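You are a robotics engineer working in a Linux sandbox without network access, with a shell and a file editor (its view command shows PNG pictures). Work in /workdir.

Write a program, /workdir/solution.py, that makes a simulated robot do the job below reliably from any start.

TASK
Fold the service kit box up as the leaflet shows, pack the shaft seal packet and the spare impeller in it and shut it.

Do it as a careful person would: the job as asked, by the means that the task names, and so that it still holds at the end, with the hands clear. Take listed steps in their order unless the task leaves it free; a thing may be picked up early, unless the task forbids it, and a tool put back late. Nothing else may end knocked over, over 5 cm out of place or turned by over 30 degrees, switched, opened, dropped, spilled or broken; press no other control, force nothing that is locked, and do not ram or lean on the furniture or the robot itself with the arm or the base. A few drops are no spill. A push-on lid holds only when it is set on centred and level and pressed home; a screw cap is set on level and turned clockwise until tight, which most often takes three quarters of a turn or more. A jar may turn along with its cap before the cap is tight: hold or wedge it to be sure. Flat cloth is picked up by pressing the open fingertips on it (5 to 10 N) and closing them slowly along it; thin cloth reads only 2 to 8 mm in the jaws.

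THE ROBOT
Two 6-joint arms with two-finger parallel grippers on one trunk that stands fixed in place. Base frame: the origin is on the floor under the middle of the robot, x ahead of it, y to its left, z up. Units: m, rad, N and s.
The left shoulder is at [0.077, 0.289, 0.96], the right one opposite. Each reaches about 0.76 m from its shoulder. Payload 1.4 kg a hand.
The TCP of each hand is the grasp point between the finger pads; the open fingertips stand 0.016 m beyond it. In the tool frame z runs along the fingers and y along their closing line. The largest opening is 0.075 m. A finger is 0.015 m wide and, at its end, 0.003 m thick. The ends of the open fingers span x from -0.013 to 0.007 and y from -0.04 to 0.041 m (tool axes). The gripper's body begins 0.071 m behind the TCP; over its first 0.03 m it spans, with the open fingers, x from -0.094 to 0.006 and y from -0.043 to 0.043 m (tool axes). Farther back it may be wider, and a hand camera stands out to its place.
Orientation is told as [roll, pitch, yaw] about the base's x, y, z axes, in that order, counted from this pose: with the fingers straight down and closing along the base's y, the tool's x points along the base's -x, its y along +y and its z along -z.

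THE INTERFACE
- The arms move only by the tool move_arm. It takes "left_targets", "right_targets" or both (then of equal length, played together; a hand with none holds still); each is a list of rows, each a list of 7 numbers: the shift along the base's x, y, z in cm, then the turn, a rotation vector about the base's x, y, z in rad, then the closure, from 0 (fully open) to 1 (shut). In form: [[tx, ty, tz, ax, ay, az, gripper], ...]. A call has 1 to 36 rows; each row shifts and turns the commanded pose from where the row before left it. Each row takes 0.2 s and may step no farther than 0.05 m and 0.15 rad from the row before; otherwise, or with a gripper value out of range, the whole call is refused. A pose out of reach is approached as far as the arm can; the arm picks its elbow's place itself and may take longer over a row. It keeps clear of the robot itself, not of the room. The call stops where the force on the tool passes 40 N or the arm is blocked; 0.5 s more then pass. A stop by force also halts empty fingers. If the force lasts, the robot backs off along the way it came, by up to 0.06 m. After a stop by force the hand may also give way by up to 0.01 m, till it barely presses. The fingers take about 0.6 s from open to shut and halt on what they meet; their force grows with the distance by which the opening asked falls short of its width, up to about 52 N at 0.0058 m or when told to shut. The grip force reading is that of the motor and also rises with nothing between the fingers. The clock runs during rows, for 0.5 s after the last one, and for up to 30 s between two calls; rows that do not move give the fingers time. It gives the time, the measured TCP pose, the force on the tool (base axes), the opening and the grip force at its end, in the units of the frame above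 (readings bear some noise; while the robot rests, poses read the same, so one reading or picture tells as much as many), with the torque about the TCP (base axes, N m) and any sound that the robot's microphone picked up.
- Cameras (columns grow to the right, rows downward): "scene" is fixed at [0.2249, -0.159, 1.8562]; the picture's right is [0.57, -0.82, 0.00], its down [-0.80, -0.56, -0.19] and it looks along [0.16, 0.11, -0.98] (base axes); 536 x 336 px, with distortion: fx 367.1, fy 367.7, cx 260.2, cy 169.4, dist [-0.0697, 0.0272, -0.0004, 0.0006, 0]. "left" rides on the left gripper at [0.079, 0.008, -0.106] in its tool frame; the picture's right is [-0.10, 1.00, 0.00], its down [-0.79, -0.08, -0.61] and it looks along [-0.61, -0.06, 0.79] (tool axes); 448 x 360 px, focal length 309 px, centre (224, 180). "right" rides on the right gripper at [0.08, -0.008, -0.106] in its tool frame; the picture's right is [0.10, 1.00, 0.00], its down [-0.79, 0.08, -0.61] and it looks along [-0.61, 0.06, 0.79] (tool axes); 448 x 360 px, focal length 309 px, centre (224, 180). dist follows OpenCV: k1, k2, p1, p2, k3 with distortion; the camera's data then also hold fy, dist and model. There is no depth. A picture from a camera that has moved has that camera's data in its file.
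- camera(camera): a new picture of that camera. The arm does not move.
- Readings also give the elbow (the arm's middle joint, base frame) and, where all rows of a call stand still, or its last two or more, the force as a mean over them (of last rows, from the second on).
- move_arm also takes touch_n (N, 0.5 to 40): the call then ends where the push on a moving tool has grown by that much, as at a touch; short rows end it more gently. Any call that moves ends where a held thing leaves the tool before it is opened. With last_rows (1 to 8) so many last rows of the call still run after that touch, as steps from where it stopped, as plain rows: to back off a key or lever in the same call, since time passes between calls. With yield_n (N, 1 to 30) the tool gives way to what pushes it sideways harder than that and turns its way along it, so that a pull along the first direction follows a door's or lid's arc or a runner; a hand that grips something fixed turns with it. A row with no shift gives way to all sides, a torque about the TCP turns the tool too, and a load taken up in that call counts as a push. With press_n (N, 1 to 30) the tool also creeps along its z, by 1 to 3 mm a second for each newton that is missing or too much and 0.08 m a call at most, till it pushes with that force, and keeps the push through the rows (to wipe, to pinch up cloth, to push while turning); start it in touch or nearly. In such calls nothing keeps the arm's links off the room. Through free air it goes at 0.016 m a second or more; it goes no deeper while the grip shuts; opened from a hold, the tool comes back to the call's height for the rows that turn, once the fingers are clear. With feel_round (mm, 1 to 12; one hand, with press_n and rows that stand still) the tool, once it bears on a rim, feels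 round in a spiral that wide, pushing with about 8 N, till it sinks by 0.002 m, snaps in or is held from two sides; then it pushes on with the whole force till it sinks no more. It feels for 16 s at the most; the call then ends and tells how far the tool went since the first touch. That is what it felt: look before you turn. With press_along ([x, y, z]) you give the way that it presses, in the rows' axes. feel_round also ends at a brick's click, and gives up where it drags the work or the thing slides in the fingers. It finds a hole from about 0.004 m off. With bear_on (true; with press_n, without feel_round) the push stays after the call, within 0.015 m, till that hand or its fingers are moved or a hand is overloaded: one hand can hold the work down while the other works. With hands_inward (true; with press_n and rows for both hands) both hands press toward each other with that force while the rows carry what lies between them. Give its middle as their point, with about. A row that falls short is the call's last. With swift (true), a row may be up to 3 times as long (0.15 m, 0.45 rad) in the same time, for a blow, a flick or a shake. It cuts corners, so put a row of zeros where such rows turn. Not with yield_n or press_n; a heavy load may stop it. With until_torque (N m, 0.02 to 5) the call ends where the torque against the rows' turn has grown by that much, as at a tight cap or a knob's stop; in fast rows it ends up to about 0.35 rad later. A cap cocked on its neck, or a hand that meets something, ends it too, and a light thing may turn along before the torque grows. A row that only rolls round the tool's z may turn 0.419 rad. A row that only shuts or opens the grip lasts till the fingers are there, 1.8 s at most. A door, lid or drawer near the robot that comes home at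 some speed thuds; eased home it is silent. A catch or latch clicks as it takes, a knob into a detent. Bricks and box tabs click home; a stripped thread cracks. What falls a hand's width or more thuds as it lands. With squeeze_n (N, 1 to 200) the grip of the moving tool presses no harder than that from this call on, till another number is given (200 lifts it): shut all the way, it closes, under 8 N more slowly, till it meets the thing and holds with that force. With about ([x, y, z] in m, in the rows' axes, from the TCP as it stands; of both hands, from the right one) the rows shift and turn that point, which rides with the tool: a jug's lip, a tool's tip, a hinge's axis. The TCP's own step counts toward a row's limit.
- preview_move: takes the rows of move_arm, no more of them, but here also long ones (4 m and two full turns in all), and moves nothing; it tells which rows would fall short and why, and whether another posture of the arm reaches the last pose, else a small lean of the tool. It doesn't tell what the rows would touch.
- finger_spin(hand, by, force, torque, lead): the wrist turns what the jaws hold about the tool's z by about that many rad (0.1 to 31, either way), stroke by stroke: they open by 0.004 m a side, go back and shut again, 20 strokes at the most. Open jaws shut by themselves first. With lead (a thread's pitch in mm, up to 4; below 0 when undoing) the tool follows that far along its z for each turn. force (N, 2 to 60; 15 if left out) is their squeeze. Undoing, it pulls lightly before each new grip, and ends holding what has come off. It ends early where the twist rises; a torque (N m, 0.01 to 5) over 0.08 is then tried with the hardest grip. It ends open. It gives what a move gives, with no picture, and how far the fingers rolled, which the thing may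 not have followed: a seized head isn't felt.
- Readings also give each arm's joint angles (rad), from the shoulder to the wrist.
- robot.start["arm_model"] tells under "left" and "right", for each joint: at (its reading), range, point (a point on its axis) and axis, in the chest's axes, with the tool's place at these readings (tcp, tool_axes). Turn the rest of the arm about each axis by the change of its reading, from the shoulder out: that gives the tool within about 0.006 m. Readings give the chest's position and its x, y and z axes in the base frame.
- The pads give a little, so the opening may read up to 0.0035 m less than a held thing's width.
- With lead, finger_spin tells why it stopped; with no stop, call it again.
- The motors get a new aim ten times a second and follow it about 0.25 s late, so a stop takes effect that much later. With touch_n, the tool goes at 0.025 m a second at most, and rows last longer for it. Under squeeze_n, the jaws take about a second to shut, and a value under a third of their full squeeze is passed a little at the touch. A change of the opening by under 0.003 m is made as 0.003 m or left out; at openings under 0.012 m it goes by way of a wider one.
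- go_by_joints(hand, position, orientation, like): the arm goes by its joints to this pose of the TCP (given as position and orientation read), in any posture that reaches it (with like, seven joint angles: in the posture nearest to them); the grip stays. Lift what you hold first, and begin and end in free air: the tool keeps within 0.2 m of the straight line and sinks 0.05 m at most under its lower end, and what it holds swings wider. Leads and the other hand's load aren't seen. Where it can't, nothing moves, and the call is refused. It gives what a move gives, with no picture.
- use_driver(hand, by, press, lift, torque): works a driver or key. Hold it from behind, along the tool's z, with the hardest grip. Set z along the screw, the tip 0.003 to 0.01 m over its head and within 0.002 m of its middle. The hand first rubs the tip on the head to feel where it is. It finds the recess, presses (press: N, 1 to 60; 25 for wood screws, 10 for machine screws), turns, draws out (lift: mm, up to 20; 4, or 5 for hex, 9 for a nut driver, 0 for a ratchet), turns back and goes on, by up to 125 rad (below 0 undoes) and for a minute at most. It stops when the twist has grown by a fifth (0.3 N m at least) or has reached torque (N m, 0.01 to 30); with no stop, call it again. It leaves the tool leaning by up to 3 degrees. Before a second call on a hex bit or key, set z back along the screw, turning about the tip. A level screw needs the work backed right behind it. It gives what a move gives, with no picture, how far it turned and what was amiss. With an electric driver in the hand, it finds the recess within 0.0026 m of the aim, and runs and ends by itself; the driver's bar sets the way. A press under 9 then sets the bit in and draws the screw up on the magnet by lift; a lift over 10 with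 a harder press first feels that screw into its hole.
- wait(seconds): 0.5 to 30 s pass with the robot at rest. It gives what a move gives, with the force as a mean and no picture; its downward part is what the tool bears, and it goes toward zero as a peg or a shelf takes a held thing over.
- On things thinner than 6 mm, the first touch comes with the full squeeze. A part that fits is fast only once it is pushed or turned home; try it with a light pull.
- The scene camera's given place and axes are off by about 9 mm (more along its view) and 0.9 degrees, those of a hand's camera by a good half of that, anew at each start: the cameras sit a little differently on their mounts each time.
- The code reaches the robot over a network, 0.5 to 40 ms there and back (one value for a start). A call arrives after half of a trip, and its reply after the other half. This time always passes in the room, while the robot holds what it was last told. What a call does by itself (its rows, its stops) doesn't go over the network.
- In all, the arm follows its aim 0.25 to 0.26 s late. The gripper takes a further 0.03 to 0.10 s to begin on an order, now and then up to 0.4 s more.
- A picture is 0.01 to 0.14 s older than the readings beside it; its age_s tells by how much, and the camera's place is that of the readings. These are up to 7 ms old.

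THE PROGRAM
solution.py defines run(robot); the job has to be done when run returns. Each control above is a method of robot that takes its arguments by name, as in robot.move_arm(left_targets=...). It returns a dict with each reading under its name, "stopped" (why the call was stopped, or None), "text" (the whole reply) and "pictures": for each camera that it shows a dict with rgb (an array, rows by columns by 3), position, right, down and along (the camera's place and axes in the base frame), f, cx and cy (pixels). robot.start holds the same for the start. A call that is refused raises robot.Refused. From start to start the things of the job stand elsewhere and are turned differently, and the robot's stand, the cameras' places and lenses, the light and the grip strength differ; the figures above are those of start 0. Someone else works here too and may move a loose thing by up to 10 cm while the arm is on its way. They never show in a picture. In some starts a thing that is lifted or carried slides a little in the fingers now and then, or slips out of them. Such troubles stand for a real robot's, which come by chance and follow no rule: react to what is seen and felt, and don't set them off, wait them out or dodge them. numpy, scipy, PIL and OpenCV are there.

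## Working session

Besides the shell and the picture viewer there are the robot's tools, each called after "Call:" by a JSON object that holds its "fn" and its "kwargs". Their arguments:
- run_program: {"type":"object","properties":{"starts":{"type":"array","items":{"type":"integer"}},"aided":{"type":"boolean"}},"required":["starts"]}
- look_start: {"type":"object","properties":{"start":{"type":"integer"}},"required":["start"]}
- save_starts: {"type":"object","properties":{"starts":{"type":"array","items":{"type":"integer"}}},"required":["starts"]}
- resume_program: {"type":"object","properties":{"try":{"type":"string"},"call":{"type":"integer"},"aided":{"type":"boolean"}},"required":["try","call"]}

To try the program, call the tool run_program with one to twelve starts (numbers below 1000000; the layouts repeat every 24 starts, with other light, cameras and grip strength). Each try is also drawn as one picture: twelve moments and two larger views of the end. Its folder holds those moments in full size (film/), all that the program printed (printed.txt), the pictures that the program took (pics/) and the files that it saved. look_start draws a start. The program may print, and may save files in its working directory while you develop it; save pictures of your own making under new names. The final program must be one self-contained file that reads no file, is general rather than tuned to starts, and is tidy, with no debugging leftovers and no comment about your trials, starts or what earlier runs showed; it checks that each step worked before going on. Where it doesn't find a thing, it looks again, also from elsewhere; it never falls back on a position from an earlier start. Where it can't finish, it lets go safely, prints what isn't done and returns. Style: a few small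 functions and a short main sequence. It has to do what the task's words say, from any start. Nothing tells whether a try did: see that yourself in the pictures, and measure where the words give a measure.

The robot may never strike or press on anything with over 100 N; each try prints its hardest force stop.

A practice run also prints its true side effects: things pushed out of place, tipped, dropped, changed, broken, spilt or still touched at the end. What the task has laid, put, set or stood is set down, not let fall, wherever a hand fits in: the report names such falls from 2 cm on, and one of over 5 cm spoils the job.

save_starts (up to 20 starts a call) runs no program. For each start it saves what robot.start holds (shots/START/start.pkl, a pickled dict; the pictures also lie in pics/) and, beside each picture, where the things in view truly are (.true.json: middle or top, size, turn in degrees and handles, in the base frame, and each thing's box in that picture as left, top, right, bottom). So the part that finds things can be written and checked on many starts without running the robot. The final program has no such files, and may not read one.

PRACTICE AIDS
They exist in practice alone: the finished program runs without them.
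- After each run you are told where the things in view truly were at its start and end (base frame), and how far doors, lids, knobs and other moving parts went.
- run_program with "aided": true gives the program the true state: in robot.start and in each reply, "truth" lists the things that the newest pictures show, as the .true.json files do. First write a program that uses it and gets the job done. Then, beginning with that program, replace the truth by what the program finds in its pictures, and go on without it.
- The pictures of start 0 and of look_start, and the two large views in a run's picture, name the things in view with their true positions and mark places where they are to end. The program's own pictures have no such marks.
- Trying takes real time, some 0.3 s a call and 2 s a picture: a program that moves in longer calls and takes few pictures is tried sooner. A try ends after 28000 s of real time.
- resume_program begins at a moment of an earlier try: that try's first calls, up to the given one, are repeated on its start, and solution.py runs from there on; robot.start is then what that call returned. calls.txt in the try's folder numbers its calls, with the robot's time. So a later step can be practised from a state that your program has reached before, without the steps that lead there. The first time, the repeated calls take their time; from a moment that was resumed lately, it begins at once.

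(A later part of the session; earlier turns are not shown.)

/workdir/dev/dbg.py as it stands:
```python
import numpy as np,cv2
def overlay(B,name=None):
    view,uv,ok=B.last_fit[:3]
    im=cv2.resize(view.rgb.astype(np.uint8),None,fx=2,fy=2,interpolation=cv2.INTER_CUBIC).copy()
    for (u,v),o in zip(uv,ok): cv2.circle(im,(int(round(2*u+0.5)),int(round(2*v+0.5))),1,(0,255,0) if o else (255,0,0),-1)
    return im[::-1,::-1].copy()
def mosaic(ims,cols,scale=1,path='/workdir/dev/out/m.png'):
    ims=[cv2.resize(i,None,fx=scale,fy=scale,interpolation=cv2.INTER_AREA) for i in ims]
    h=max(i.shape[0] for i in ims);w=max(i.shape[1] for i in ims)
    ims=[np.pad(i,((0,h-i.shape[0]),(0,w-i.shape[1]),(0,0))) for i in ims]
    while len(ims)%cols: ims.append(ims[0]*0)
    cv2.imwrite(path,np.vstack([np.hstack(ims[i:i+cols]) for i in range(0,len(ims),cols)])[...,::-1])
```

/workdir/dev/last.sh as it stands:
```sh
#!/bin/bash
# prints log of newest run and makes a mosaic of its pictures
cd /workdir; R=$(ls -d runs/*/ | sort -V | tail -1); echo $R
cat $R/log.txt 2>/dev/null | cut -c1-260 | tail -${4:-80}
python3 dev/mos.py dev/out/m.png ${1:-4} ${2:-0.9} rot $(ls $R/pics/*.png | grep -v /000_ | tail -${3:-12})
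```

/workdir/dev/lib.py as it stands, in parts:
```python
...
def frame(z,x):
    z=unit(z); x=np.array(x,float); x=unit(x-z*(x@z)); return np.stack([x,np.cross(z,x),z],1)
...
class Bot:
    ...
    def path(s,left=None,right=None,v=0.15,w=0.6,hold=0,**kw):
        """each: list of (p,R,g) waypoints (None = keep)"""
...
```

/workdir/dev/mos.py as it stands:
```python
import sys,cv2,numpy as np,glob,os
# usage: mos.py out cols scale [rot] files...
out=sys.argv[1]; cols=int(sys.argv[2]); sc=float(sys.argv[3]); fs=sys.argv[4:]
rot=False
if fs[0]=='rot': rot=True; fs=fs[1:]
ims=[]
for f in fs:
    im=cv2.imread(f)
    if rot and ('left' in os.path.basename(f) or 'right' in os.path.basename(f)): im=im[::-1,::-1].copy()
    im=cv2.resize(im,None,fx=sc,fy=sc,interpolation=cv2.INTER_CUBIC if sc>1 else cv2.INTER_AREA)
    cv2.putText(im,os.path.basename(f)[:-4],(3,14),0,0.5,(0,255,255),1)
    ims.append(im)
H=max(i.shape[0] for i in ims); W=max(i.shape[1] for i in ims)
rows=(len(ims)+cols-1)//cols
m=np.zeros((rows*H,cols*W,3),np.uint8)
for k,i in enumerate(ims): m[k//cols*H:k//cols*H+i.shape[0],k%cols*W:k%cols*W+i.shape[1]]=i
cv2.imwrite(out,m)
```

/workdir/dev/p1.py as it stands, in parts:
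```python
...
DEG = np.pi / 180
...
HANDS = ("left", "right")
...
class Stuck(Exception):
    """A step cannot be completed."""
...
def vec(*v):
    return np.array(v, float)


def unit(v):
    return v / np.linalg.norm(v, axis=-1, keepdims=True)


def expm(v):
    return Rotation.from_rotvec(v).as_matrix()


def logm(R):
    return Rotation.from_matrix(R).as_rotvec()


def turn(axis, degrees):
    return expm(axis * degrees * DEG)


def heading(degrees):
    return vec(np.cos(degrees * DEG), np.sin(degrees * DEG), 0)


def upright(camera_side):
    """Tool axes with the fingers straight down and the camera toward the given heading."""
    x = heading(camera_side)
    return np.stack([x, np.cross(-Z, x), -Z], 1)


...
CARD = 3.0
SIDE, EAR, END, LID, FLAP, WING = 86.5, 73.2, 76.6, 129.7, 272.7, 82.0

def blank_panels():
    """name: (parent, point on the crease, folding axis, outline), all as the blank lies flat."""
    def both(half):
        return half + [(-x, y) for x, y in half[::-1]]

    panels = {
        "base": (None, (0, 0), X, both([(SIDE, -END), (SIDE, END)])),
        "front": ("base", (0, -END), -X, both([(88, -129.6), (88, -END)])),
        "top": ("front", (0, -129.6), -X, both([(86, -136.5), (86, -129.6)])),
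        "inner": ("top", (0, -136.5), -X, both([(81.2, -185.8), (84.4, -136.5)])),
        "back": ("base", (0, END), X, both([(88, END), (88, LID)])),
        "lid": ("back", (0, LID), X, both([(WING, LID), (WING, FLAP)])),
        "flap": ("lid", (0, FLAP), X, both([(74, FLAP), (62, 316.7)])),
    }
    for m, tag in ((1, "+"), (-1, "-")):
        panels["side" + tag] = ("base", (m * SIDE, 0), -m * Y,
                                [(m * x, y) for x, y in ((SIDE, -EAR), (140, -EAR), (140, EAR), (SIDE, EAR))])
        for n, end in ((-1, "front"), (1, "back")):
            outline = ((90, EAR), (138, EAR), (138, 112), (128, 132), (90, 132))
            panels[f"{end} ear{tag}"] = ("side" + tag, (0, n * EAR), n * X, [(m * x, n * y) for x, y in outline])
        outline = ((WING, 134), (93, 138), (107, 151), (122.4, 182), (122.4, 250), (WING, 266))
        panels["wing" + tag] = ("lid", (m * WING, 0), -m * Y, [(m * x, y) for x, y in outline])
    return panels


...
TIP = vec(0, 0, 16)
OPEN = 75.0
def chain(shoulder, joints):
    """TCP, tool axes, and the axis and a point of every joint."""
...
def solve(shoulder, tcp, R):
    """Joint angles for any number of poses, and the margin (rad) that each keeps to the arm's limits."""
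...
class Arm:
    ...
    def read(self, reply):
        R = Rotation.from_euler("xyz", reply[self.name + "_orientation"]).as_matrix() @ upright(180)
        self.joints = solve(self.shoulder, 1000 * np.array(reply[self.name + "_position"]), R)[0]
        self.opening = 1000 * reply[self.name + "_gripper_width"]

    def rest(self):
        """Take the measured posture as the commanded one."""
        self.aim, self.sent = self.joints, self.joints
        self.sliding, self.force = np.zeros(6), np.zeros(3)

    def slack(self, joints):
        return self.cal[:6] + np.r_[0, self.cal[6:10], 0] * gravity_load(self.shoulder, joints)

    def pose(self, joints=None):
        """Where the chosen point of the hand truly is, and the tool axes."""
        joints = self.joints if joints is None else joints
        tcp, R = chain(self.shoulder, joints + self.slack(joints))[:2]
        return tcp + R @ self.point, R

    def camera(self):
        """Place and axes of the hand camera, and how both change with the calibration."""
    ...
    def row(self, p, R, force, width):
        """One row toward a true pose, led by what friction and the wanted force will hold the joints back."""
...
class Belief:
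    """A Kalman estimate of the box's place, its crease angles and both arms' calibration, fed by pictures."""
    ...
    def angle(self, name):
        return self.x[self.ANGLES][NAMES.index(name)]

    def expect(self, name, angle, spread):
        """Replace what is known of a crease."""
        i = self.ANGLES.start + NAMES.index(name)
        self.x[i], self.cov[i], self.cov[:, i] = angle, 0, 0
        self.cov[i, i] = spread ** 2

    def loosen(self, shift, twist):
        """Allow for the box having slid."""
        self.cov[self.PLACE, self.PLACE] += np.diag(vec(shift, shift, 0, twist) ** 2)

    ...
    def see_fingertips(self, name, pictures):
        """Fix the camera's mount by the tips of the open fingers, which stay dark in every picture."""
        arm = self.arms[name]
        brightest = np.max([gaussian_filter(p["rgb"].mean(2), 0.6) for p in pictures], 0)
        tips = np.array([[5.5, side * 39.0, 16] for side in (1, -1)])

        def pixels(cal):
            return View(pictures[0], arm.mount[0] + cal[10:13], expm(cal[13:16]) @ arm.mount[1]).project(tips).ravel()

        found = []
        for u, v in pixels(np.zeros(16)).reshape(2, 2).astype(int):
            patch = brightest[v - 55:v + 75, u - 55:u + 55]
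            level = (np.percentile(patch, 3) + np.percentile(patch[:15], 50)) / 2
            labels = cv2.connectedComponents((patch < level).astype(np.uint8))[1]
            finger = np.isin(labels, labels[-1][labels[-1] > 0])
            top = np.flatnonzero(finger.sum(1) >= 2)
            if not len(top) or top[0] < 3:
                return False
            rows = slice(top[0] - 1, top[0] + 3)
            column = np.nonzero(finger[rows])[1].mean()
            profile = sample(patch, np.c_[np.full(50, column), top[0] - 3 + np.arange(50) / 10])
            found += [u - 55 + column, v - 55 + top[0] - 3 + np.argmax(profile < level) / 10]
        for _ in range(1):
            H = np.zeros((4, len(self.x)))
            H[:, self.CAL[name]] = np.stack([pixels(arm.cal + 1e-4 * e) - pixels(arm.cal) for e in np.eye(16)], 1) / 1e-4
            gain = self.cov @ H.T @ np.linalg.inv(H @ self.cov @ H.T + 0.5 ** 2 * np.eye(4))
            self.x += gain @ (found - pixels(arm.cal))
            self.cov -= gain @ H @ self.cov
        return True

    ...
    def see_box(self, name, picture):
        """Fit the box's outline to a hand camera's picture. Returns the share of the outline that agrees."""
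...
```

View /workdir/dev/out/m.png

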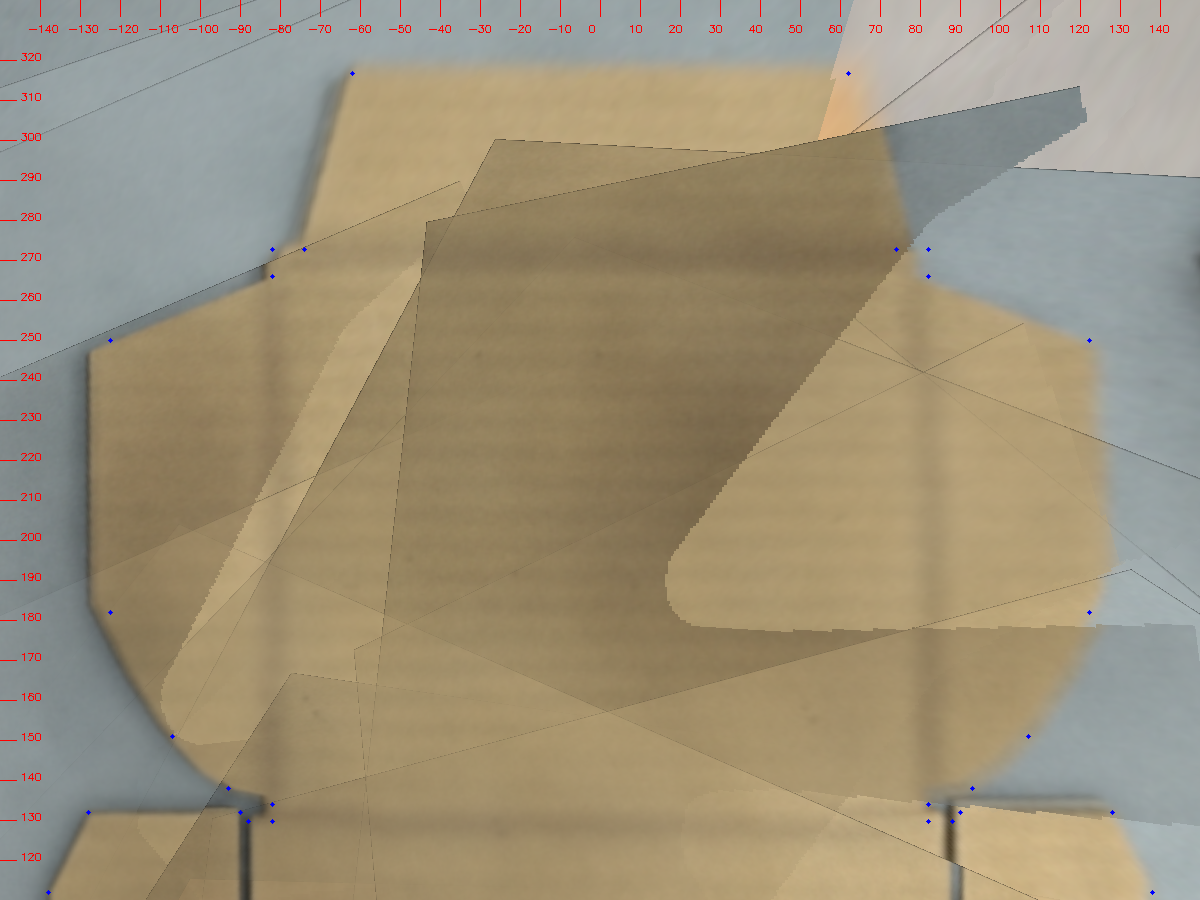

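```bash
cd /workdir/dev; python3 - <<'EOF'
s=open('p1.py').read()
s=s.replace("((WING, 134), (93, 138), (107, 151), (122.4, 182), (122.4, 250), (WING, 266))","((WING, 135.5), (92, 137.5), (103, 146), (116, 163.5), (127.5, 184), (127.5, 247), (WING, 265.5))")
s=s.replace("129.7, 272.7, 82.0","129.7, 272.0, 82.0")
open('p1.py','w').write(s)
EOF
cat > t6.py <<'EOF'
import sys,glob; sys.path.insert(0,'/workdir/dev')
from p1 import *
import pickle
np.set_printoptions(precision=2,suppress=True,linewidth=200)
M={h:[] for h in HANDS}
for f in sorted(glob.glob('/workdir/shots/*/start.pkl')):
    d=pickle.load(open(f,'rb')); B=Belief(d)
    for h in HANDS:
        p=d['pictures'][h]
        if np.percentile(p['rgb'][90:115,110:340].mean(2),5)<90 or d[h+'_gripper_width']<0.074: continue
        if B.see_fingertips(h,[p]): M[h].append(B.arms[h].cal[10:13].copy())
for h in HANDS: m=np.array(M[h]); print(h,len(m),m.mean(0),m.std(0)); print(m.T)
EOF
python3 t6.py; cat > t7.py <<'EOF'
import sys; sys.path.insert(0,'/workdir/dev')
import p1
from p1 import *
from dbg import *
import pickle,time
np.set_printoptions(precision=2,suppress=True,linewidth=200)
d=pickle.load(open('/workdir/dev/cal21.pkl','rb'))
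Xs=[x for x in d['data'] if 'pic' in x][::-1]
for tips in(0,1):
  B=Belief(d['start']); B.x[:4]=[501,55,740,18.6]
  if tips:
    for h in HANDS: B.see_fingertips(h,[x['pic'] for x in Xs if x['h']==h and x['r'][h+'_gripper_width']>0.074])
  for rep in range(2):
    R=[]
    for x in Xs:
      for a in B.arms.values(): a.read(x['r'])
      h=x['h']; a=B.arms[h]; p0=(a.pose()[0]-B.origin)@B.axes; r=B.see_box(h,x['pic']); R.append([r,*((a.pose()[0]-B.origin)@B.axes-p0)])
  print(np.array(R).T[0],np.array(R)[:,1:].std(0)); print(B.x[:4])
  for h in HANDS: print(B.arms[h].cal[:10]/DEG,B.arms[h].cal[10:13],B.arms[h].cal[13:]/DEG)
EOF
python3 t7.py
```

```text
left 48 [-1.65  0.01  2.15] [4.54 3.82 6.21]
[[  1.26   0.17  -0.66  -4.33   4.02  -1.86  -9.77  -2.71   1.41 -11.48  -0.56  -4.04  -3.42  -3.81 -10.83   8.69  -5.43   5.63  -1.06  -3.45 -14.67   0.98   1.58   2.26  -8.64  -2.91  -3.74  -2.57
   -2.89   2.63   3.75  -2.35   0.9   -1.92  -0.09   1.59  -0.2    6.75  -4.14   1.1   -2.82   2.89   0.8   -2.28  -0.04  -7.15  -0.84  -4.9 ]
 [  0.92   6.23   0.7    3.73   5.43  -2.61   9.8    0.04  -1.84  -1.51   1.85   0.03   3.39  -1.82  -5.2   -1.4   -4.17  -0.91   1.44  -0.01  -4.84  -4.43   7.21   5.95  11.55   2.73  -1.17  -0.09
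    0.53   0.98  -4.12  -6.24  -2.42  -0.22  -2.19  -0.21  -3.59  -1.27  -4.85  -0.38  -5.7   -2.26   2.99   0.84   0.24  -2.66  -1.87   1.79]
 [  3.87  -2.06   2.49   5.65   1.1    9.5   19.01   4.19   3.85  14.54   5.26  -4.77  -1.9    5.67  10.62 -11.57   2.38  -3.46   0.41   1.85   6.36   0.98  -2.31  -0.97  20.99   3.54   2.44   8.31
    2.06  -6.94  -3.68  -3.42  -2.62   6.02  -2.35   2.01   0.12  -6.85   1.27  -4.43   4.67  -3.41  -3.05   1.48  -1.61   9.94   6.64   1.45]]
right 5 [-2.01  2.55 -0.16] [3.14 3.35 6.65]
[[ -1.2   -0.02   2.29  -6.34  -4.75]
 [ -3.14   6.64   4.85   1.37   3.04]
 [ -2.63   1.34 -10.86   9.57   1.8 ]]
[0.99 0.97 0.99 1.   0.98 0.99 0.81 0.98 0.62 0.97 0.92 0.97 0.96 0.96 0.99 0.98 0.88 0.96 0.87 0.95 0.91 0.91 0.97 1.   0.98 0.69 1.   0.93 0.64 0.92 0.75 0.62] [0.27 0.44 0.43]
[502.97  47.16 742.54  18.01]
[ 0.12 -2.16 -0.13 -1.62  2.08 -2.46  0.62  0.55  0.92  1.02] [-2.92 -0.96  0.27] [-0.3   0.29 -0.15]
[-0.46 -1.02 -0.41  1.12  1.02 -1.87  0.17  0.29  0.6   1.12] [3.62 0.02 3.69] [-0.7  -0.16 -0.11]
[0.99 0.97 0.98 1.   0.98 0.99 0.79 0.99 0.63 0.97 0.92 0.98 0.99 0.93 0.99 0.97 0.86 0.97 0.9  0.95 0.92 0.83 0.95 0.93 0.96 0.68 1.   0.9  0.61 0.91 0.76 0.62] [0.25 0.44 0.4 ]
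[503.47  46.05 743.57  17.88]
[ 0.01 -2.28 -0.2  -1.45  2.05 -2.54  0.63  0.5   1.    0.88] [-3.83 -0.77  0.54] [-0.33  0.32 -0.06]
[-0.54 -0.78 -0.48  1.02  1.05 -2.36  0.1   0.34  0.44  0.74] [3.58 1.24 1.45] [-0.7  -0.15  0.42]
```

```bash
cd /workdir/dev; sed -i 's/side \* 39.0, 16/side * 39.5, 16/' p1.py; cat > t8.py <<'EOF'
import sys; sys.path.insert(0,'/workdir/dev')
from p1 import *
np.set_printoptions(precision=2,suppress=True,linewidth=200)
SH={'left':vec(60,300,960),'right':vec(60,-300,960)}
def feas(h,poses,c,yaw):
    Q=turn(Z,yaw); m=9
    for p,R in poses:
        Rw=Q@R; m=np.minimum(m,solve(SH[h],c+Q@p-Rw@TIP,np.broadcast_to(Rw,c.shape[:-1]+(3,3)))[1])
    return m
def about(axis,t,pivot,p,R): T=turn(axis,t); return pivot+T@(p-pivot),T@R
S={}
for m in(1,-1):
  for cs in (90,270):
    S[f'side{m} c{cs}']=[about(-m*Y,t,vec(m*78,0,3),vec(m*108,0,3),upright(cs)) for t in(-4,35)]+[about(-m*Y,t,vec(m*86,0,0),vec(m*86,0,25),upright(cs)) for t in(-35,22)]
S['front']=[(vec(0,-186,0),turn(X,10)@upright(180)),(vec(0,-60,110),upright(180)),(vec(0,-73,20),upright(180))]
for cs in(0,180): S[f'tip60 c{cs}']=[about(-X,t,vec(0,76,0),vec(0,-73,20),upright(cs)) for t in(0,30,60)]
for al in(55,70,85):
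  for m in(1,-1):
    ps=[]
    for w in(0,55,110):
        p,R=about(-m*Y,w,vec(m*82,0,0),vec(m*107,232,1.5),np.stack([-m*X,np.cross(-Y,-m*X),-Y],1))
        ps.append(about(X,al,vec(0,76,0),p,R))
    S[f'wing{m} a{al}']=ps
for al in(40,55):
  for cs in(1,-1):
    ps=[]
    for w in(0,55,115):
        p,R=about(X,w,vec(0,272,0),vec(0,290,1.5),np.stack([cs*X,np.cross(-Y,cs*X),-Y],1)); ps.append(about(X,al,vec(0,76,0),p,R))
    S[f'flap a{al} c{cs}']=ps
xs=np.arange(300,561,40); ys=np.arange(-80,201,40)
C=np.stack(np.meshgrid(xs,ys,[740],indexing='ij'),-1)[:,:,0].astype(float)
print('rows x',xs,'cols y',ys)
yaws=(-30,0,20,40,60)
for n,ps in S.items():
  for h in HANDS:
    F=[feas(h,ps,C,y) for y in yaws]
    if max((f>0.05).sum() for f in F)<6: continue
    print(n,h,yaws)
    for i in range(len(xs)): print('   ',xs[i],'  '.join(''.join('#' if v>0.15 else '+' if v>0.03 else '.' for v in f[i]) for f in F))
EOF
python3 t8.py
```

```text
rows x [300 340 380 420 460 500 540] cols y [-80 -40   0  40  80 120 160 200]
side1 c90 left (-30, 0, 20, 40, 60)
    300 ........  ........  ......++  +#######  ########
    340 ........  ........  ........  ...+++++  .#######
    380 ........  ........  ........  ........  .+######
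    420 ........  ........  ........  ........  ...+++..
    460 ........  ........  ........  ........  ........
    500 ........  ........  ........  ........  ........
    540 ........  ........  ........  ........  ........
side-1 c90 left (-30, 0, 20, 40, 60)
    300 .+##+...  +######+  ########  ..######  ....####
    340 ..+#+...  .+#####+  +#######  ..######  ....####
    380 ...+#+..  ..+#####  .+######  ..######  ....+###
    420 ....+#++  ....+###  ...#####  ...#####  .....###
    460 .....++#  ......++  .....++#  ....####  .....###
    500 .......+  ........  ........  ......++  ......##
    540 ........  ........  ........  ........  ........
side-1 c90 right (-30, 0, 20, 40, 60)
    300 ........  ........  ........  ..+#+...  ###+....
    340 ........  ........  ........  ++#+....  ##+.....
    380 ........  ........  ++......  #++.....  #+......
    420 ........  ........  ++......  +.......  +.......
    460 ........  ........  ........  ........  ........
    500 ........  ........  ........  ........  ........
    540 ........  ........  ........  ........  ........
side-1 c270 left (-30, 0, 20, 40, 60)
    300 ........  ........  ........  ........  ........
    340 .+#+....  ........  ........  ........  ........
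    380 ..+#++++  ........  ........  ........  ........
    420 ....+###  .......+  ........  ........  ........
    460 ......++  ......+#  ........  ........  ........
    500 ........  ........  ........  ........  ........
    540 ........  ........  ........  ........  ........
side-1 c270 right (-30, 0, 20, 40, 60)
    300 ####....  ####+...  ####....  .+#+....  ..++....
    340 ####....  ###+....  ###.....  .#+.....  .+#+....
    380 ####....  ##+.....  #+......  ++......  .++.....
    420 ##+.....  +.......  +.......  +.......  ........
    460 +.......  ........  ........  ........  ........
    500 ........  ........  ........  ........  ........
    540 ........  ........  ........  ........  ........
front left (-30, 0, 20, 40, 60)
    300 ...#####  .....###  .....+##  ......##  .....+##
    340 ...#####  .....+##  ......+#  .......+  ........
    380 ....####  ......##  ........  ........  ........
    420 ....+###  .......#  ........  ........  ........
    460 .....###  ........  ........  ........  ........
    500 ......##  ........  ........  ........  ........
    540 ........  ........  ........  ........  ........
front right (-30, 0, 20, 40, 60)
    300 ########  #######.  ######..  #####+..  ###.....
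    340 #######.  ######..  #####+..  ####+...  #.......
    380 ######+.  #####...  ####....  ##+.....  ........
    420 #####+..  ####....  ###.....  ........  ........
    460 ####+...  ##+.....  #.......  ........  ........
    500 ##+.....  +.......  ........  ........  ........
    540 +.......  ........  ........  ........  ........
tip60 c0 left (-30, 0, 20, 40, 60)
    300 ........  ........  ###++...  .##+....  .###+...
    340 ........  ........  .##+....  .###+...  .+###+..
    380 ........  ........  .+++....  ..###++.  ..###++.
    420 ........  ........  ..+.....  ...###+.  ...+###+
    460 ........  ........  ........  ....#++.  .....###
    500 ........  ........  ........  .....+..  ......+#
    540 ........  ........  ........  ........  ........
tip60 c180 left (-30, 0, 20, 40, 60)
    300 +#####+.  .#######  .#######  ###++++#  +##+....
    340 .###+...  .+######  .+######  .#######  +###+...
    380 ..++....  ..+#####  ..+#####  ..######  .+###+++
    420 ........  ...+####  ....####  ...+####  ...#####
    460 ........  .....###  .....+##  .....+##  .....###
    500 ........  .......+  ........  ........  ........
    540 ........  ........  ........  ........  ........
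tip60 c180 right (-30, 0, 20, 40, 60)
    300 ........  ........  ........  ........  ##+.....
    340 ........  ........  ........  ........  ###.....
    380 ........  ........  ........  ........  ###.....
    420 ........  ........  ........  ........  ##......
    460 ........  ........  ........  ........  ........
    500 ........  ........  ........  ........  ........
    540 ........  ........  ........  ........  ........
wing1 a55 left (-30, 0, 20, 40, 60)
    300 ........  #####...  ######+.  ########  +#+#####
    340 ........  ####+...  #######.  ########  ########
    380 ........  ####+...  #######+  ########  ########
    420 ........  ++++....  #######+  ########  ########
    460 ........  ........  ########  ########  ########
    500 ........  ........  ######..  ########  ########
    540 ........  ........  +++.....  ########  ########
wing-1 a55 left (-30, 0, 20, 40, 60)
    300 ........  ........  ###+....  ######..  ########
    340 ........  ........  ###+....  #######.  ########
    380 ........  ........  ###.....  #####++.  ########
    420 ........  ........  ##......  ######+.  ########
    460 ........  ........  #+......  ######..  ########
    500 ........  ........  +.......  #####+..  ########
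    540 ........  ........  ........  #####+..  ########
wing1 a70 left (-30, 0, 20, 40, 60)
    300 ........  #######.  ########  ########  ########
    340 ........  #######+  ########  ########  ########
    380 ........  +#####++  ########  ########  ########
    420 ........  ........  ########  ########  ########
    460 ........  ........  +######+  ########  ########
    500 ........  ........  ........  ########  ########
    540 ........  ........  ........  .#######  ########
wing-1 a70 left (-30, 0, 20, 40, 60)
    300 ........  +.......  ######..  ########  ########
    340 ........  ........  #####...  ########  ########
    380 ........  ........  ####....  ########  ########
    420 ........  ........  ##+.....  #######+  ########
    460 ........  ........  #+......  ######+.  ########
    500 ........  ........  ++......  ######+.  ########
    540 ........  ........  +.......  #####+..  +#######
wing1 a85 left (-30, 0, 20, 40, 60)
    300 ....++..  +#######  ########  ########  ########
    340 ........  ..######  ########  ########  ########
    380 ........  ....++++  .+######  ########  ########
    420 ........  ........  ...+####  +#######  ########
    460 ........  ........  ........  ..++####  .#######
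    500 ........  ........  ........  ........  ..+#####
    540 ........  ........  ........  ........  ........
wing-1 a85 left (-30, 0, 20, 40, 60)
    300 ........  #++.....  #######.  ########  ########
    340 ........  +.......  ######..  ########  +#######
    380 ........  ........  #####...  ########  .#######
    420 ........  ........  ###+....  ########  .+######
    460 ........  ........  +#++....  .######+  ..######
    500 ........  ........  .++.....  ..#####+  ...#####
    540 ........  ........  ........  ...+##+.  ....####
```

```bash
cd /workdir/dev; cat > p2.py <<'EOF'
from p1 import *


# ---------------------------------------------------------------- moving

class Rig:
    """The robot: moves are queued for each hand, in the box frame, and then played together."""

    def __init__(self, robot):
        self.robot = robot
        self.belief = Belief(robot.start)
        self.arms = self.belief.arms
        self.rows = {name: [] for name in HANDS}
        self.origin, self.axes = np.zeros(3), np.eye(3)

    def use_box_frame(self):
        self.origin, self.axes = self.belief.origin, self.belief.axes

    def at(self, name, commanded=False):
        """Place and axes of the hand's working point in the box frame."""
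        arm = self.arms[name]
        p, R = arm.pose(arm.aim if commanded else None)
        return (p - self.origin) @ self.axes, self.axes.T @ R

    def push(self, name):
        return self.arms[name].push() @ self.axes

    def to(self, name, p=None, R=None, force=None, width=None, speed=60, spin=30):
        """Queue a straight move of the working point; what is left out stays as it is."""
        arm = self.arms[name]
        p0, R0 = self.at(name, commanded=True)
        force0, width0 = arm.force @ self.axes, arm.width
        shift = np.zeros(3) if p is None else p - p0
        rotation = np.zeros(3) if R is None else logm(R @ R0.T)
        more = np.zeros(3) if force is None else force - force0
        seconds = np.linalg.norm([shift / speed, rotation / (spin * DEG), more / 15], axis=1).max()
        count = max(1, int(np.ceil(seconds / 0.2)))
        for u in np.arange(1, count + 1) / count:
            self.rows[name].append(arm.row(
                self.origin + self.axes @ (p0 + u * shift), self.axes @ expm(u * rotation) @ R0,
                self.axes @ (force0 + u * more), width0 if width is None else width0 + u * (width - width0)))

    def stay(self, name, count=1):
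        closure = float(np.clip(1 - self.arms[name].width / OPEN, 0, 1))
        self.rows[name] += [[0.0] * 6 + [closure]] * count

    def travel(self, name, p, R, width=None):
        """Queue a move through free air, joint by joint, that does not sink below both of its ends."""
        arm = self.arms[name]
        start = arm.aim + arm.slack(arm.aim)
        goal = solve(arm.shoulder, self.origin + self.axes @ (p - R @ arm.point), self.axes @ R)[0]
        share = np.linspace(0, 1, 25)
        poses = [chain(arm.shoulder, start + u * (goal - start))[:2] for u in share]
        length = sum(max(np.linalg.norm(b[0] - a[0]) / 36, np.linalg.norm(logm(b[1] @ a[1].T)) / 0.11)
                     for a, b in zip(poses, poses[1:]))
        count = int(length * 1.15) + 1
        for u in np.arange(1, count + 1) / count:
            tcp, axes = chain(arm.shoulder, start + u * (goal - start))[:2]
            self.rows[name].append(arm.row(tcp + axes @ arm.point, axes, np.zeros(3),
                                           arm.width if width is None else width))

    def play(self, **options):
        """Send what is queued."""
        count = max(map(len, self.rows.values()))
        for name in HANDS:
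            if self.rows[name]:
                self.stay(name, count - len(self.rows[name]))
        rows, self.rows = {n: r for n, r in self.rows.items() if r}, {name: [] for name in HANDS}
        for i in range(0, count, 36):
            reply = self.note(self.robot.move_arm(**{n + "_targets": r[i:i + 36] for n, r in rows.items()}, **options))
            if reply["stopped"] or "out of reach" in reply["text"]:
                for name in rows:
                    self.arms[name].rest()
                raise Stuck("a move was cut short: " + str(reply["stopped"] or reply["text"][:300]))

    def note(self, reply):
        for name, arm in self.arms.items():
            if name + "_position" in reply:
                arm.read(reply)
        return reply

    def picture(self, camera):
        return self.note(self.robot.camera(camera=camera))["pictures"][camera]

    def look(self, name):
        """Refresh the belief from this hand's camera."""
        share = self.belief.see_box(name, self.picture(name))
        self.use_box_frame()
        return share
EOF
cat > devkit.py <<'EOF'
import sys,os,pickle,glob,time,numpy as np,cv2
np.set_printoptions(precision=1,suppress=True,linewidth=220)
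SHORT={'left side':'side-','right side':'side+','left front ear':'front ear-','right front ear':'front ear+','left back ear':'back ear-','right back ear':'back ear+',
 'front wall':'front','wall top':'top','inner wall':'inner','back wall':'back','lid':'lid','lid flap':'flap','left lid wing':'wing-','right lid wing':'wing+'}
AB={'side-':'s-','side+':'s+','front ear-':'fe-','front ear+':'fe+','back ear-':'be-','back ear+':'be+','front':'fr','top':'tp','inner':'in','back':'bk','lid':'ld','flap':'fl','wing-':'w-','wing+':'w+'}
class Spy:
    "wraps the robot: counts calls, keeps the truth"
    def __init__(s,robot):
        s.r=robot; s.start=robot.start; s.Refused=robot.Refused; s.T={}; s.n=0; s.pics=[]; s.take(robot.start)
    def take(s,r):
        if 'clock' in r: s.clock=r['clock']
        if 'left_position' in r: s.last=r
        t=r.get('truth',[]); t=t if isinstance(t,list) else t['things']
        for x in t: n=x['name'].replace('service kit box ',''); s.T[SHORT.get(n,n)]=x
    def __getattr__(s,k):
        f=getattr(s.r,k)
        def g(**kw):
            r=f(**kw); s.n+=1; s.take(r)
            if k!='preview_move':
                odd=[l for l in r['text'].split('\n') if l and not l.startswith(('left_','right_','clock','chest','left joints','right joints'))]
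                if odd and k!='camera': print('   !',s.n,str(odd)[:300])
            if k=='camera': s.pics.append(dict(n=s.n,cam=kw['camera'],pic=r['pictures'][kw['camera']],r={a:b for a,b in s.last.items() if a.startswith(('left_','right_'))},T=dict(s.T)))
            return r
        return g
    def ang(s,n): return s.T[n]['now']
    def box(s): b=s.T['service kit box']; return np.array(b['centre'])*1000,b['yaw']
def show(rig,tag,hands='',est=False):
    s=rig.robot; o=[f'[{s.n} {s.clock:.0f}s] {tag}']
    for h,a in rig.arms.items():
        if h[0] in hands: o.append(f"{h[0]}:{rig.at(h)[0]} P{rig.push(h)} w{a.opening:.1f} g{s.last[h+'_grasp_force']}")
    if 'service kit box' in s.T:
        c,y=s.box(); o.append(f"box{c.round().astype(int)} {y:.0f} t{s.T['service kit box']['tilt']}")
        o.append(' '.join(f"{AB[n]}={t['now']:.0f}" for n,t in s.T.items() if abs(t.get('now',0))>0.9))
    if est: o.append(f"| est{rig.belief.x[:4]} "+' '.join(f"{AB[n]}={rig.belief.angle(n):.0f}" for n in AB if abs(rig.belief.angle(n))>0.9))
    print(*o)
def key(r): return f"{r['clock']:.1f}_"+'_'.join(f'{v:.3f}' for v in list(r['left_position'])+list(r['right_position']))
def staged(robot,Rig,stages):
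    "runs the stages; after each one a checkpoint is saved, which a resumed run picks up"
    sys.stdout=open('log.txt','w',buffering=1)
    spy=Spy(robot); first=0; rig=None
    if robot.start['clock']>0:
        best=None
        for f in glob.glob('/workdir/dev/ck/*.key'):
            v=np.loadtxt(f); d=abs(v[0]-spy.clock)*0.003+np.abs(v[1:]-np.r_[spy.last['left_position'],spy.last['right_position']]).sum()
            if best is None or d<best[0]: best=(d,f)
        print('resume',best); rig,name,spy.T,spy.n=pickle.load(open(best[1][:-4]+'.pkl','rb')); rig.robot=spy; spy.take(robot.start); rig.note(robot.start)
        for h,a in rig.arms.items(): a.cal=rig.belief.x[rig.belief.CAL[h]]
        first=[f.__name__ for f in stages].index(name)+1
    else: rig=Rig(spy)
    try:
        for f in stages[first:]:
            f(rig); spy.take(spy.wait(seconds=0.5)); show(rig,'== '+f.__name__,est=True)
            rig.robot=None; p=f"/workdir/dev/ck/{os.path.basename(os.getcwd())}_{f.__name__}"
            pickle.dump((rig,f.__name__,spy.T,spy.n),open(p+'.pkl','wb')); rig.robot=spy
            np.savetxt(p+'.key',np.r_[spy.clock,spy.last['left_position'],spy.last['right_position']])
    except Exception:
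        import traceback; print(traceback.format_exc()[-1500:]); show(rig,'failed','lr',True)
    pickle.dump(spy.pics,open('pics.pkl','wb'))
EOF
cat > ../solution.py <<'EOF'
import sys; sys.path.insert(0,'/workdir/dev')
from p2 import *
from devkit import *
def truebox(g):
    c,yaw=g.robot.box(); g.belief.x[:2]=c[:2]; g.belief.x[3]=yaw; g.use_box_frame()
def calib(g):
    truebox(g)
    V={'left':[(vec(0,60,130),upright(120)),(vec(-60,20,100),turn(Y,20)@upright(90)),(vec(30,0,100),turn(Y,-30)@turn(X,-15)@upright(60)),(vec(-20,-40,120),turn(X,-30)@upright(180))],
       'right':[(vec(-30,-100,130),turn(Y,-10)@upright(180)),(vec(-60,-40,100),turn(X,25)@turn(Y,-15)@upright(250)),(vec(0,-60,110),turn(Y,-35)@upright(140)),(vec(-80,-120,100),upright(220))]}
    for h in HANDS:
        pics=[]; home=g.at(h)
        for p,R in V[h]:
            g.travel(h,p,R,width=75); g.stay(h); g.play(); pics.append(g.picture(h)); r=g.belief.see_box(h,pics[-1]); g.use_box_frame(); print(h,r)
        print(g.belief.see_fingertips(h,pics),g.arms[h].cal[:10]/DEG,g.arms[h].cal[10:13])
        g.to(h,g.at(h)[0]+60*Z,speed=150); g.travel(h,*home); g.play()
def drag(g):
    h='left'; R=upright(120)
    g.travel(h,vec(0,0,100),R); g.stay(h); g.play(); g.look(h)
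    g.to(h,vec(0,0,12)); g.to(h,vec(0,0,3),speed=25); g.to(h,force=-8*Z); g.stay(h); g.play(); show(g,'down','l')
    d=(vec(420,100,0)-g.origin*[1,1,0])@g.axes; T=turn(Z,35-g.belief.x[3]); p0,R0=g.at(h)
    g.to(h,force=-8*Z+2.8*unit(d)); g.to(h,d+3*Z,T@R,speed=50,spin=15); g.to(h,force=-8*Z); g.stay(h); g.play(); show(g,'dragged','l')
    p1,R1=g.at(h); g.to(h,force=0*Z); g.to(h,d+100*Z); g.stay(h); g.play()
    g.belief.x[:2]+=(g.axes@(p1-p0))[:2]; g.belief.x[3]+=logm(R1@R0.T)[2]/DEG; g.belief.loosen(6,3); show(g,'guess','',1); print(g.look(h))
def wall(g,m,h='left',cs=90,lean=0):
    a=g.arms[h]; name='side'+'+-'[m<0]
    H=lambda t: turn(-m*Y,t)@turn(X,lean)@upright(cs)
    a.point=TIP
    g.travel(h,vec(m*107,0,80),H(-4),width=75); g.stay(h); g.play(); print(g.look(h))
    inner=-m*np.sign(H(0)[0,1])
    for k in range(4):
        a.point=vec(0,inner*37.5,16)
        g.to(h,vec(m*73,0,14),H(-4)); g.to(h,vec(m*73,0,3),speed=25); g.to(h,force=-18*Z); g.play(); show(g,'down',h[0])
        g.to(h,width=0); g.stay(h,5); g.play(squeeze_n=12); show(g,'sq',h[0])
        if k: g.picture(h)
        if a.opening<15: break
        a.point=vec(0,inner*a.opening/2,16)
        g.to(h,R=H(14),spin=20); g.play(); show(g,'half',h[0])
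        g.to(h,R=H(33),spin=20); g.play(); show(g,'turned',h[0])
        g.to(h,force=0*Z); g.to(h,g.at(h,True)[0]+8*Z,width=75); g.stay(h,2); g.play(); show(g,'open',h[0])
        a.point=TIP; g.to(h,vec(m*107,0,70),H(-4)); g.stay(h); g.play(); g.belief.loosen(5,1); g.belief.expect(name,g.robot.ang(name),2); print(g.look(h)); show(g,'look','',1)
    a.point=TIP
    g.to(h,force=-6*Z); g.stay(h,3); g.play(squeeze_n=40); show(g,'clamp',h[0])
    for t in(5,12,19):
        g.to(h,R=H(t),spin=20); g.stay(h); g.play(); show(g,f't{t} '+str(logm(g.at(h)[1]@H(0).T)/DEG),h[0])
    g.to(h,force=0*Z); g.to(h,R=H(0)); g.to(h,width=40); g.stay(h,2); g.to(h,g.at(h,True)[0]+75*Z); g.stay(h); g.play(); show(g,'off',h[0])
    g.belief.loosen(8,2); g.belief.expect(name,g.robot.ang(name),2); print(g.look(h))
def wall1(g): wall(g,1)
def run(robot): staged(robot,Rig,[calib,drag,wall1])
EOF
```

```text
(no output)
```

Call:
{"fn": "run_program", "kwargs": {"starts": [21], "aided": true}}

```text
start 21: the program ran to its end; ended at 4 s after 2 calls; force stops 0; side effects: none; picture: runs/018_start21/film.png
truly, at the start (base frame, m): service kit box middle [0.501, 0.055, 0.741], turned 19.0 degrees; shaft seal packet middle [0.767, -0.179, 0.749], turned -83.0 degrees; service kit box inside top [0.5, 0.056, 0.743], turned 19.0 degrees; spare impeller middle [0.632, -0.221, 0.748], turned -42.0 degrees; service kit box lid flap middle [0.407, 0.334, 0.741], turned to 0.0 degrees (shut 90.0, open 0.0); service kit box left front ear middle [0.426, -0.079, 0.741], turned to -0.0 degrees (shut 90.0, open 0.0); service kit box lid middle [0.436, 0.245, 0.741], turned to 0.0 degrees (shut 90.0, open 0.0); service kit box left side middle [0.393, 0.018, 0.741], turned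 to -0.0 degrees (shut 90.0, open 0.0); service kit box left lid wing middle [0.339, 0.216, 0.741], turned to 0.0 degrees (shut 90.0, open 0.0); service kit box right lid wing middle [0.532, 0.281, 0.741], turned to 0.0 degrees (shut 90.0, open 0.0); service kit box inner wall middle [0.552, -0.1, 0.741], turned to -0.0 degrees (shut 90.0, open 0.0); service kit box wall top middle [0.543, -0.072, 0.741], turned to -0.0 degrees (shut 90.0, open 0.0); service kit box front wall middle [0.534, -0.043, 0.741], turned to -0.0 degrees (shut 90.0, open 0.0); service kit box left back ear middle [0.361, 0.116, 0.741], turned to 0.0 degrees (shut 90.0, open 0.0); service kit box back wall middle [0.468, 0.152, 0.741], turned to -0.0 degrees (shut 90.0, open 0.0); service kit box right back ear middle [0.575, 0.188, 0.741], turned to 0.0 degrees (shut 90.0, open 0.0)
truly, at the end (base frame, m): service kit box middle [0.501, 0.055, 0.741], turned 19.0 degrees; shaft seal packet middle [0.767, -0.179, 0.749], turned -83.0 degrees; service kit box inside top [0.5, 0.056, 0.743], turned 19.0 degrees; spare impeller middle [0.632, -0.221, 0.748], turned -42.0 degrees; service kit box back wall middle [0.468, 0.152, 0.741], turned to -0.0 degrees (shut 90.0, open 0.0); service kit box left back ear middle [0.361, 0.116, 0.741], turned to 0.0 degrees (shut 90.0, open 0.0); service kit box left side middle [0.393, 0.018, 0.741], turned to -0.0 degrees (shut 90.0, open 0.0); service kit box right back ear middle [0.575, 0.188, 0.741], turned to 0.0 degrees (shut 90.0, open 0.0); service kit box right side middle [0.608, 0.091, 0.741], turned to -0.0 degrees (shut 90.0, open 0.0); service kit box lid middle [0.436, 0.245, 0.741], turned to 0.0 degrees (shut 90.0, open 0.0); service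 kit box front wall middle [0.534, -0.043, 0.741], turned to -0.0 degrees (shut 90.0, open 0.0); service kit box left lid wing middle [0.339, 0.216, 0.741], turned to 0.0 degrees (shut 90.0, open 0.0); service kit box right lid wing middle [0.532, 0.281, 0.741], turned to 0.0 degrees (shut 90.0, open 0.0); service kit box wall top middle [0.543, -0.072, 0.741], turned to -0.0 degrees (shut 90.0, open 0.0); service kit box left front ear middle [0.426, -0.079, 0.741], turned to -0.0 degrees (shut 90.0, open 0.0); service kit box right front ear middle [0.64, -0.007, 0.741], turned to -0.0 degrees (shut 90.0, open 0.0)
truly, parts that move: service kit box lid flap turns from 90 (shut) to 0 (open) degrees: 0 at the start, 0 to 0 on the way, 0 at the end; service kit box left front ear turns from 90 (shut) to 0 (open) degrees: -0 at the start, -0 to -0 on the way, -0 at the end; service kit box lid turns from 90 (shut) to 0 (open) degrees: 0 at the start, 0 to 0 on the way, 0 at the end; service kit box left side turns from 90 (shut) to 0 (open) degrees: -0 at the start, -0 to -0 on the way, -0 at the end; service kit box left lid wing turns from 90 (shut) to 0 (open) degrees: 0 at the start, 0 to 0 on the way, 0 at the end; service kit box right lid wing turns from 90 (shut) to 0 (open) degrees: 0 at the start, 0 to 0 on the way, 0 at the end; service kit box inner wall turns from 90 (shut) to 0 (open) degrees: -0 at the start, -0 to -0 on the way, -0 at the end; service kit box wall top turns from 90 (shut) to 0 (open) degrees: -0 at the start, -0 to -0 on the way, -0 at the end
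```

```bash
cd /workdir; dev/last.sh 4 0.9 8
```

```text
runs/018_start21/
left 0.9788732394366197
Traceback (most recent call last):
  File "/workdir/dev/devkit.py", line 52, in staged
    f(rig); spy.take(spy.wait(seconds=0.5)); show(rig,'== '+f.__name__,est=True)
    ~^^^^^
  File "solution.py", line 13, in calib
    g.travel(h,p,R,width=75); g.stay(h); g.play(); pics.append(g.picture(h)); r=g.belief.see_box(h,pics[-1]); g.use_box_frame(); print(h,r)
    ~~~~~~~~^^^^^^^^^^^^^^^^
  File "/workdir/dev/p2.py", line 59, in travel
    self.rows[name].append(arm.row(tcp + axes @ arm.point, axes, np.zeros(3),
                           ~~~~~~~^^^^^^^^^^^^^^^^^^^^^^^^^^^^^^^^^^^^^^^^^^^
  File "/workdir/dev/p1.py", line 289, in row
    raise Stuck(f"a pose is out of the {self.name} arm's reach")
p1.Stuck: a pose is out of the left arm's reach

[2 4s] failed l:[ -2.   52.1 141.1] P[-1.1 -1.6  1.2] w75.0 g0.0 r:[-278.7 -153.9  245.3] P[-0.1  0.1 -1.3] w75.0 g0.1 box[501  55 741] 19 t0  | est[506.7  53.8 740.   16.7] 
```

```bash
cd /workdir/dev; cat >> p2.py <<'EOF'

    def joints_for(self, name, p, R):
        """Joint angles and reach margin for poses of the fingertips in the box frame."""
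        return solve(self.arms[name].shoulder, self.origin + (p - R @ TIP) @ self.axes.T, self.axes @ R)


def leaning(toward, degrees):
    """The turn that makes fingers that point down point toward a heading."""
    return turn(np.cross(heading(toward), Z), degrees)


def calibrate(rig, name):
    """Look at the flat blank from several postures to learn where this arm and its camera truly are."""
    axes = np.array([leaning(toward, lean) @ upright(side) for lean in (10, 28)
                     for toward in range(0, 360, 45) for side in range(0, 360, 30)])
    places = 110 * Z - 40 * axes[:, :, 2] * [1, 1, 0]
    joints, margin = rig.joints_for(name, places, axes)
    usable = np.flatnonzero((margin > 0.12) & (np.abs(joints[:, 5]) < 1.4))
    wrists = joints[usable, 3:] * [1, 1, 0.5]
    chosen = [np.linalg.norm(wrists - wrists.mean(0), axis=1).argmin()]
    while len(chosen) < 5:
        chosen.append(np.linalg.norm(wrists[:, None] - wrists[chosen], axis=2).min(1).argmax())
    pictures = []
    for i in sorted(usable[chosen], key=lambda i: joints[i, 5]):
        rig.travel(name, places[i], axes[i], width=OPEN)
        rig.stay(name)
        rig.play()
        pictures.append(rig.picture(name))
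        print(name, rig.belief.see_box(name, pictures[-1]))
    rig.belief.see_fingertips(name, pictures)
    rig.use_box_frame()
EOF
python3 - <<'EOF'
s=open('/workdir/solution.py').read()
a=s.index("    V={"); b=s.index("def drag")
s=s[:a]+'''    for h in HANDS:
        home=g.at(h); calibrate(g,h); print(g.arms[h].cal[:10]/DEG,g.arms[h].cal[10:13])
        g.travel(h,*home); g.play()
'''+s[b:]
open('/workdir/solution.py','w').write(s)
EOF
```

```text
(no output)
```

Call:
{"fn": "run_program", "kwargs": {"starts": [21], "aided": true}}

```text
start 21: the program ran to its end; ended at 42 s after 25 calls; force stops 0; side effects: none; picture: runs/019_start21/film.png
truly, at the start (base frame, m): service kit box middle [0.501, 0.055, 0.741], turned 19.0 degrees; shaft seal packet middle [0.767, -0.179, 0.749], turned -83.0 degrees; service kit box inside top [0.5, 0.056, 0.743], turned 19.0 degrees; spare impeller middle [0.632, -0.221, 0.748], turned -42.0 degrees; service kit box lid flap middle [0.407, 0.334, 0.741], turned to 0.0 degrees (shut 90.0, open 0.0); service kit box left front ear middle [0.426, -0.079, 0.741], turned to -0.0 degrees (shut 90.0, open 0.0); service kit box lid middle [0.436, 0.245, 0.741], turned to 0.0 degrees (shut 90.0, open 0.0); service kit box left side middle [0.393, 0.018, 0.741], turned to -0.0 degrees (shut 90.0, open 0.0); service kit box left lid wing middle [0.339, 0.216, 0.741], turned to 0.0 degrees (shut 90.0, open 0.0); service kit box right lid wing middle [0.532, 0.281, 0.741], turned to 0.0 degrees (shut 90.0, open 0.0); service kit box inner wall middle [0.552, -0.1, 0.741], turned to -0.0 degrees (shut 90.0, open 0.0); service kit box wall top middle [0.543, -0.072, 0.741], turned to -0.0 degrees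 (shut 90.0, open 0.0); service kit box front wall middle [0.534, -0.043, 0.741], turned to -0.0 degrees (shut 90.0, open 0.0); service kit box left back ear middle [0.361, 0.116, 0.741], turned to 0.0 degrees (shut 90.0, open 0.0); service kit box back wall middle [0.468, 0.152, 0.741], turned to -0.0 degrees (shut 90.0, open 0.0); service kit box right back ear middle [0.575, 0.188, 0.741], turned to 0.0 degrees (shut 90.0, open 0.0)
truly, at the end (base frame, m): service kit box middle [0.501, 0.055, 0.741], turned 19.0 degrees; shaft seal packet middle [0.767, -0.179, 0.749], turned -83.0 degrees; service kit box inside top [0.5, 0.056, 0.743], turned 19.0 degrees; spare impeller middle [0.632, -0.221, 0.748], turned -42.0 degrees; service kit box back wall middle [0.468, 0.152, 0.741], turned to -0.0 degrees (shut 90.0, open 0.0); service kit box left side middle [0.393, 0.018, 0.741], turned to -0.0 degrees (shut 90.0, open 0.0); service kit box front wall middle [0.534, -0.043, 0.741], turned to -0.0 degrees (shut 90.0, open 0.0); service kit box left back ear middle [0.361, 0.116, 0.741], turned to 0.0 degrees (shut 90.0, open 0.0); service kit box right side middle [0.608, 0.091, 0.741], turned to -0.0 degrees (shut 90.0, open 0.0); service kit box wall top middle [0.543, -0.072, 0.741], turned to -0.0 degrees (shut 90.0, open 0.0); service kit box left front ear middle [0.426, -0.079, 0.741], turned to -0.0 degrees (shut 90.0, open 0.0); service kit box right back ear middle [0.575, 0.188, 0.741], turned to 0.0 degrees (shut 90.0, open 0.0); service kit box right front ear middle [0.64, -0.007, 0.741], turned to -0.0 degrees (shut 90.0, open 0.0); service kit box inner wall middle [0.552, -0.1, 0.741], turned to -0.0 degrees (shut 90.0, open 0.0); service kit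 box lid middle [0.436, 0.245, 0.741], turned to 0.0 degrees (shut 90.0, open 0.0); service kit box left lid wing middle [0.339, 0.216, 0.741], turned to 0.0 degrees (shut 90.0, open 0.0)
truly, parts that move: service kit box lid flap turns from 90 (shut) to 0 (open) degrees: 0 at the start, 0 to 0 on the way, 0 at the end; service kit box left front ear turns from 90 (shut) to 0 (open) degrees: -0 at the start, -0 to -0 on the way, -0 at the end; service kit box lid turns from 90 (shut) to 0 (open) degrees: 0 at the start, 0 to 0 on the way, 0 at the end; service kit box left side turns from 90 (shut) to 0 (open) degrees: -0 at the start, -0 to -0 on the way, -0 at the end; service kit box left lid wing turns from 90 (shut) to 0 (open) degrees: 0 at the start, 0 to 0 on the way, 0 at the end; service kit box right lid wing turns from 90 (shut) to 0 (open) degrees: 0 at the start, 0 to 0 on the way, 0 at the end; service kit box inner wall turns from 90 (shut) to 0 (open) degrees: -0 at the start, -0 to -0 on the way, -0 at the end; service kit box wall top turns from 90 (shut) to 0 (open) degrees: -0 at the start, -0 to -0 on the way, -0 at the end
```

```bash
cd /workdir; dev/last.sh 4 0.9 8
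```

```text
runs/019_start21/
left 1.0
left 0.8
left 1.0
left 0.9789473684210527
left 0.9711538461538461
[ 0.3 -0.7 -0.4 -1.4  1.9 -2.5  0.4 -0.   0.6  0.8] [-3.9  0.7 -0.5]
right 0.930379746835443
right 0.981651376146789
right 0.9253731343283582
right 0.8984375
right 0.8673469387755102
[-1.1 -0.6 -0.   0.5  1.1 -2.3  0.2  0.1  1.   1. ] [ 3.9  1.3 -0.4]
[23 38s] == calib box[501  55 741] 19 t0  | est[506.1  42.1 741.4  17.2] 
Traceback (most recent call last):
  File "/workdir/dev/devkit.py", line 52, in staged
    f(rig); spy.take(spy.wait(seconds=0.5)); show(rig,'== '+f.__name__,est=True)
    ~^^^^^
  File "solution.py", line 14, in drag
    g.to(h,vec(0,0,12)); g.to(h,vec(0,0,3),speed=25); g.to(h,force=-8*Z); g.stay(h); g.play(); show(g,'down','l')
    ~~~~^^^^^^^^^^^^^^^
  File "/workdir/dev/p2.py", line 39, in to
    self.rows[name].append(arm.row(
                           ~~~~~~~^
  File "/workdir/dev/p1.py", line 289, in row
    raise Stuck(f"a pose is out of the {self.name} arm's reach")
p1.Stuck: a pose is out of the left arm's reach

[25 42s] failed l:[-24.1  22.7  69.6] P[-0.3  0.8 -1.6] w75.0 g0.2 r:[-280.8 -138.2  245.3] P[-0.3  0.1 -1.4] w75.0 g0.1 box[501  55 741] 19 t0  | est[506.1  42.1 741.4  17.2] 
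```

```bash
cd /workdir; sed -i "s/h='left'; R=upright(120)/h='left'; R=leaning(-50,20)@upright(130)/" solution.py
```

```text
(no output)
```

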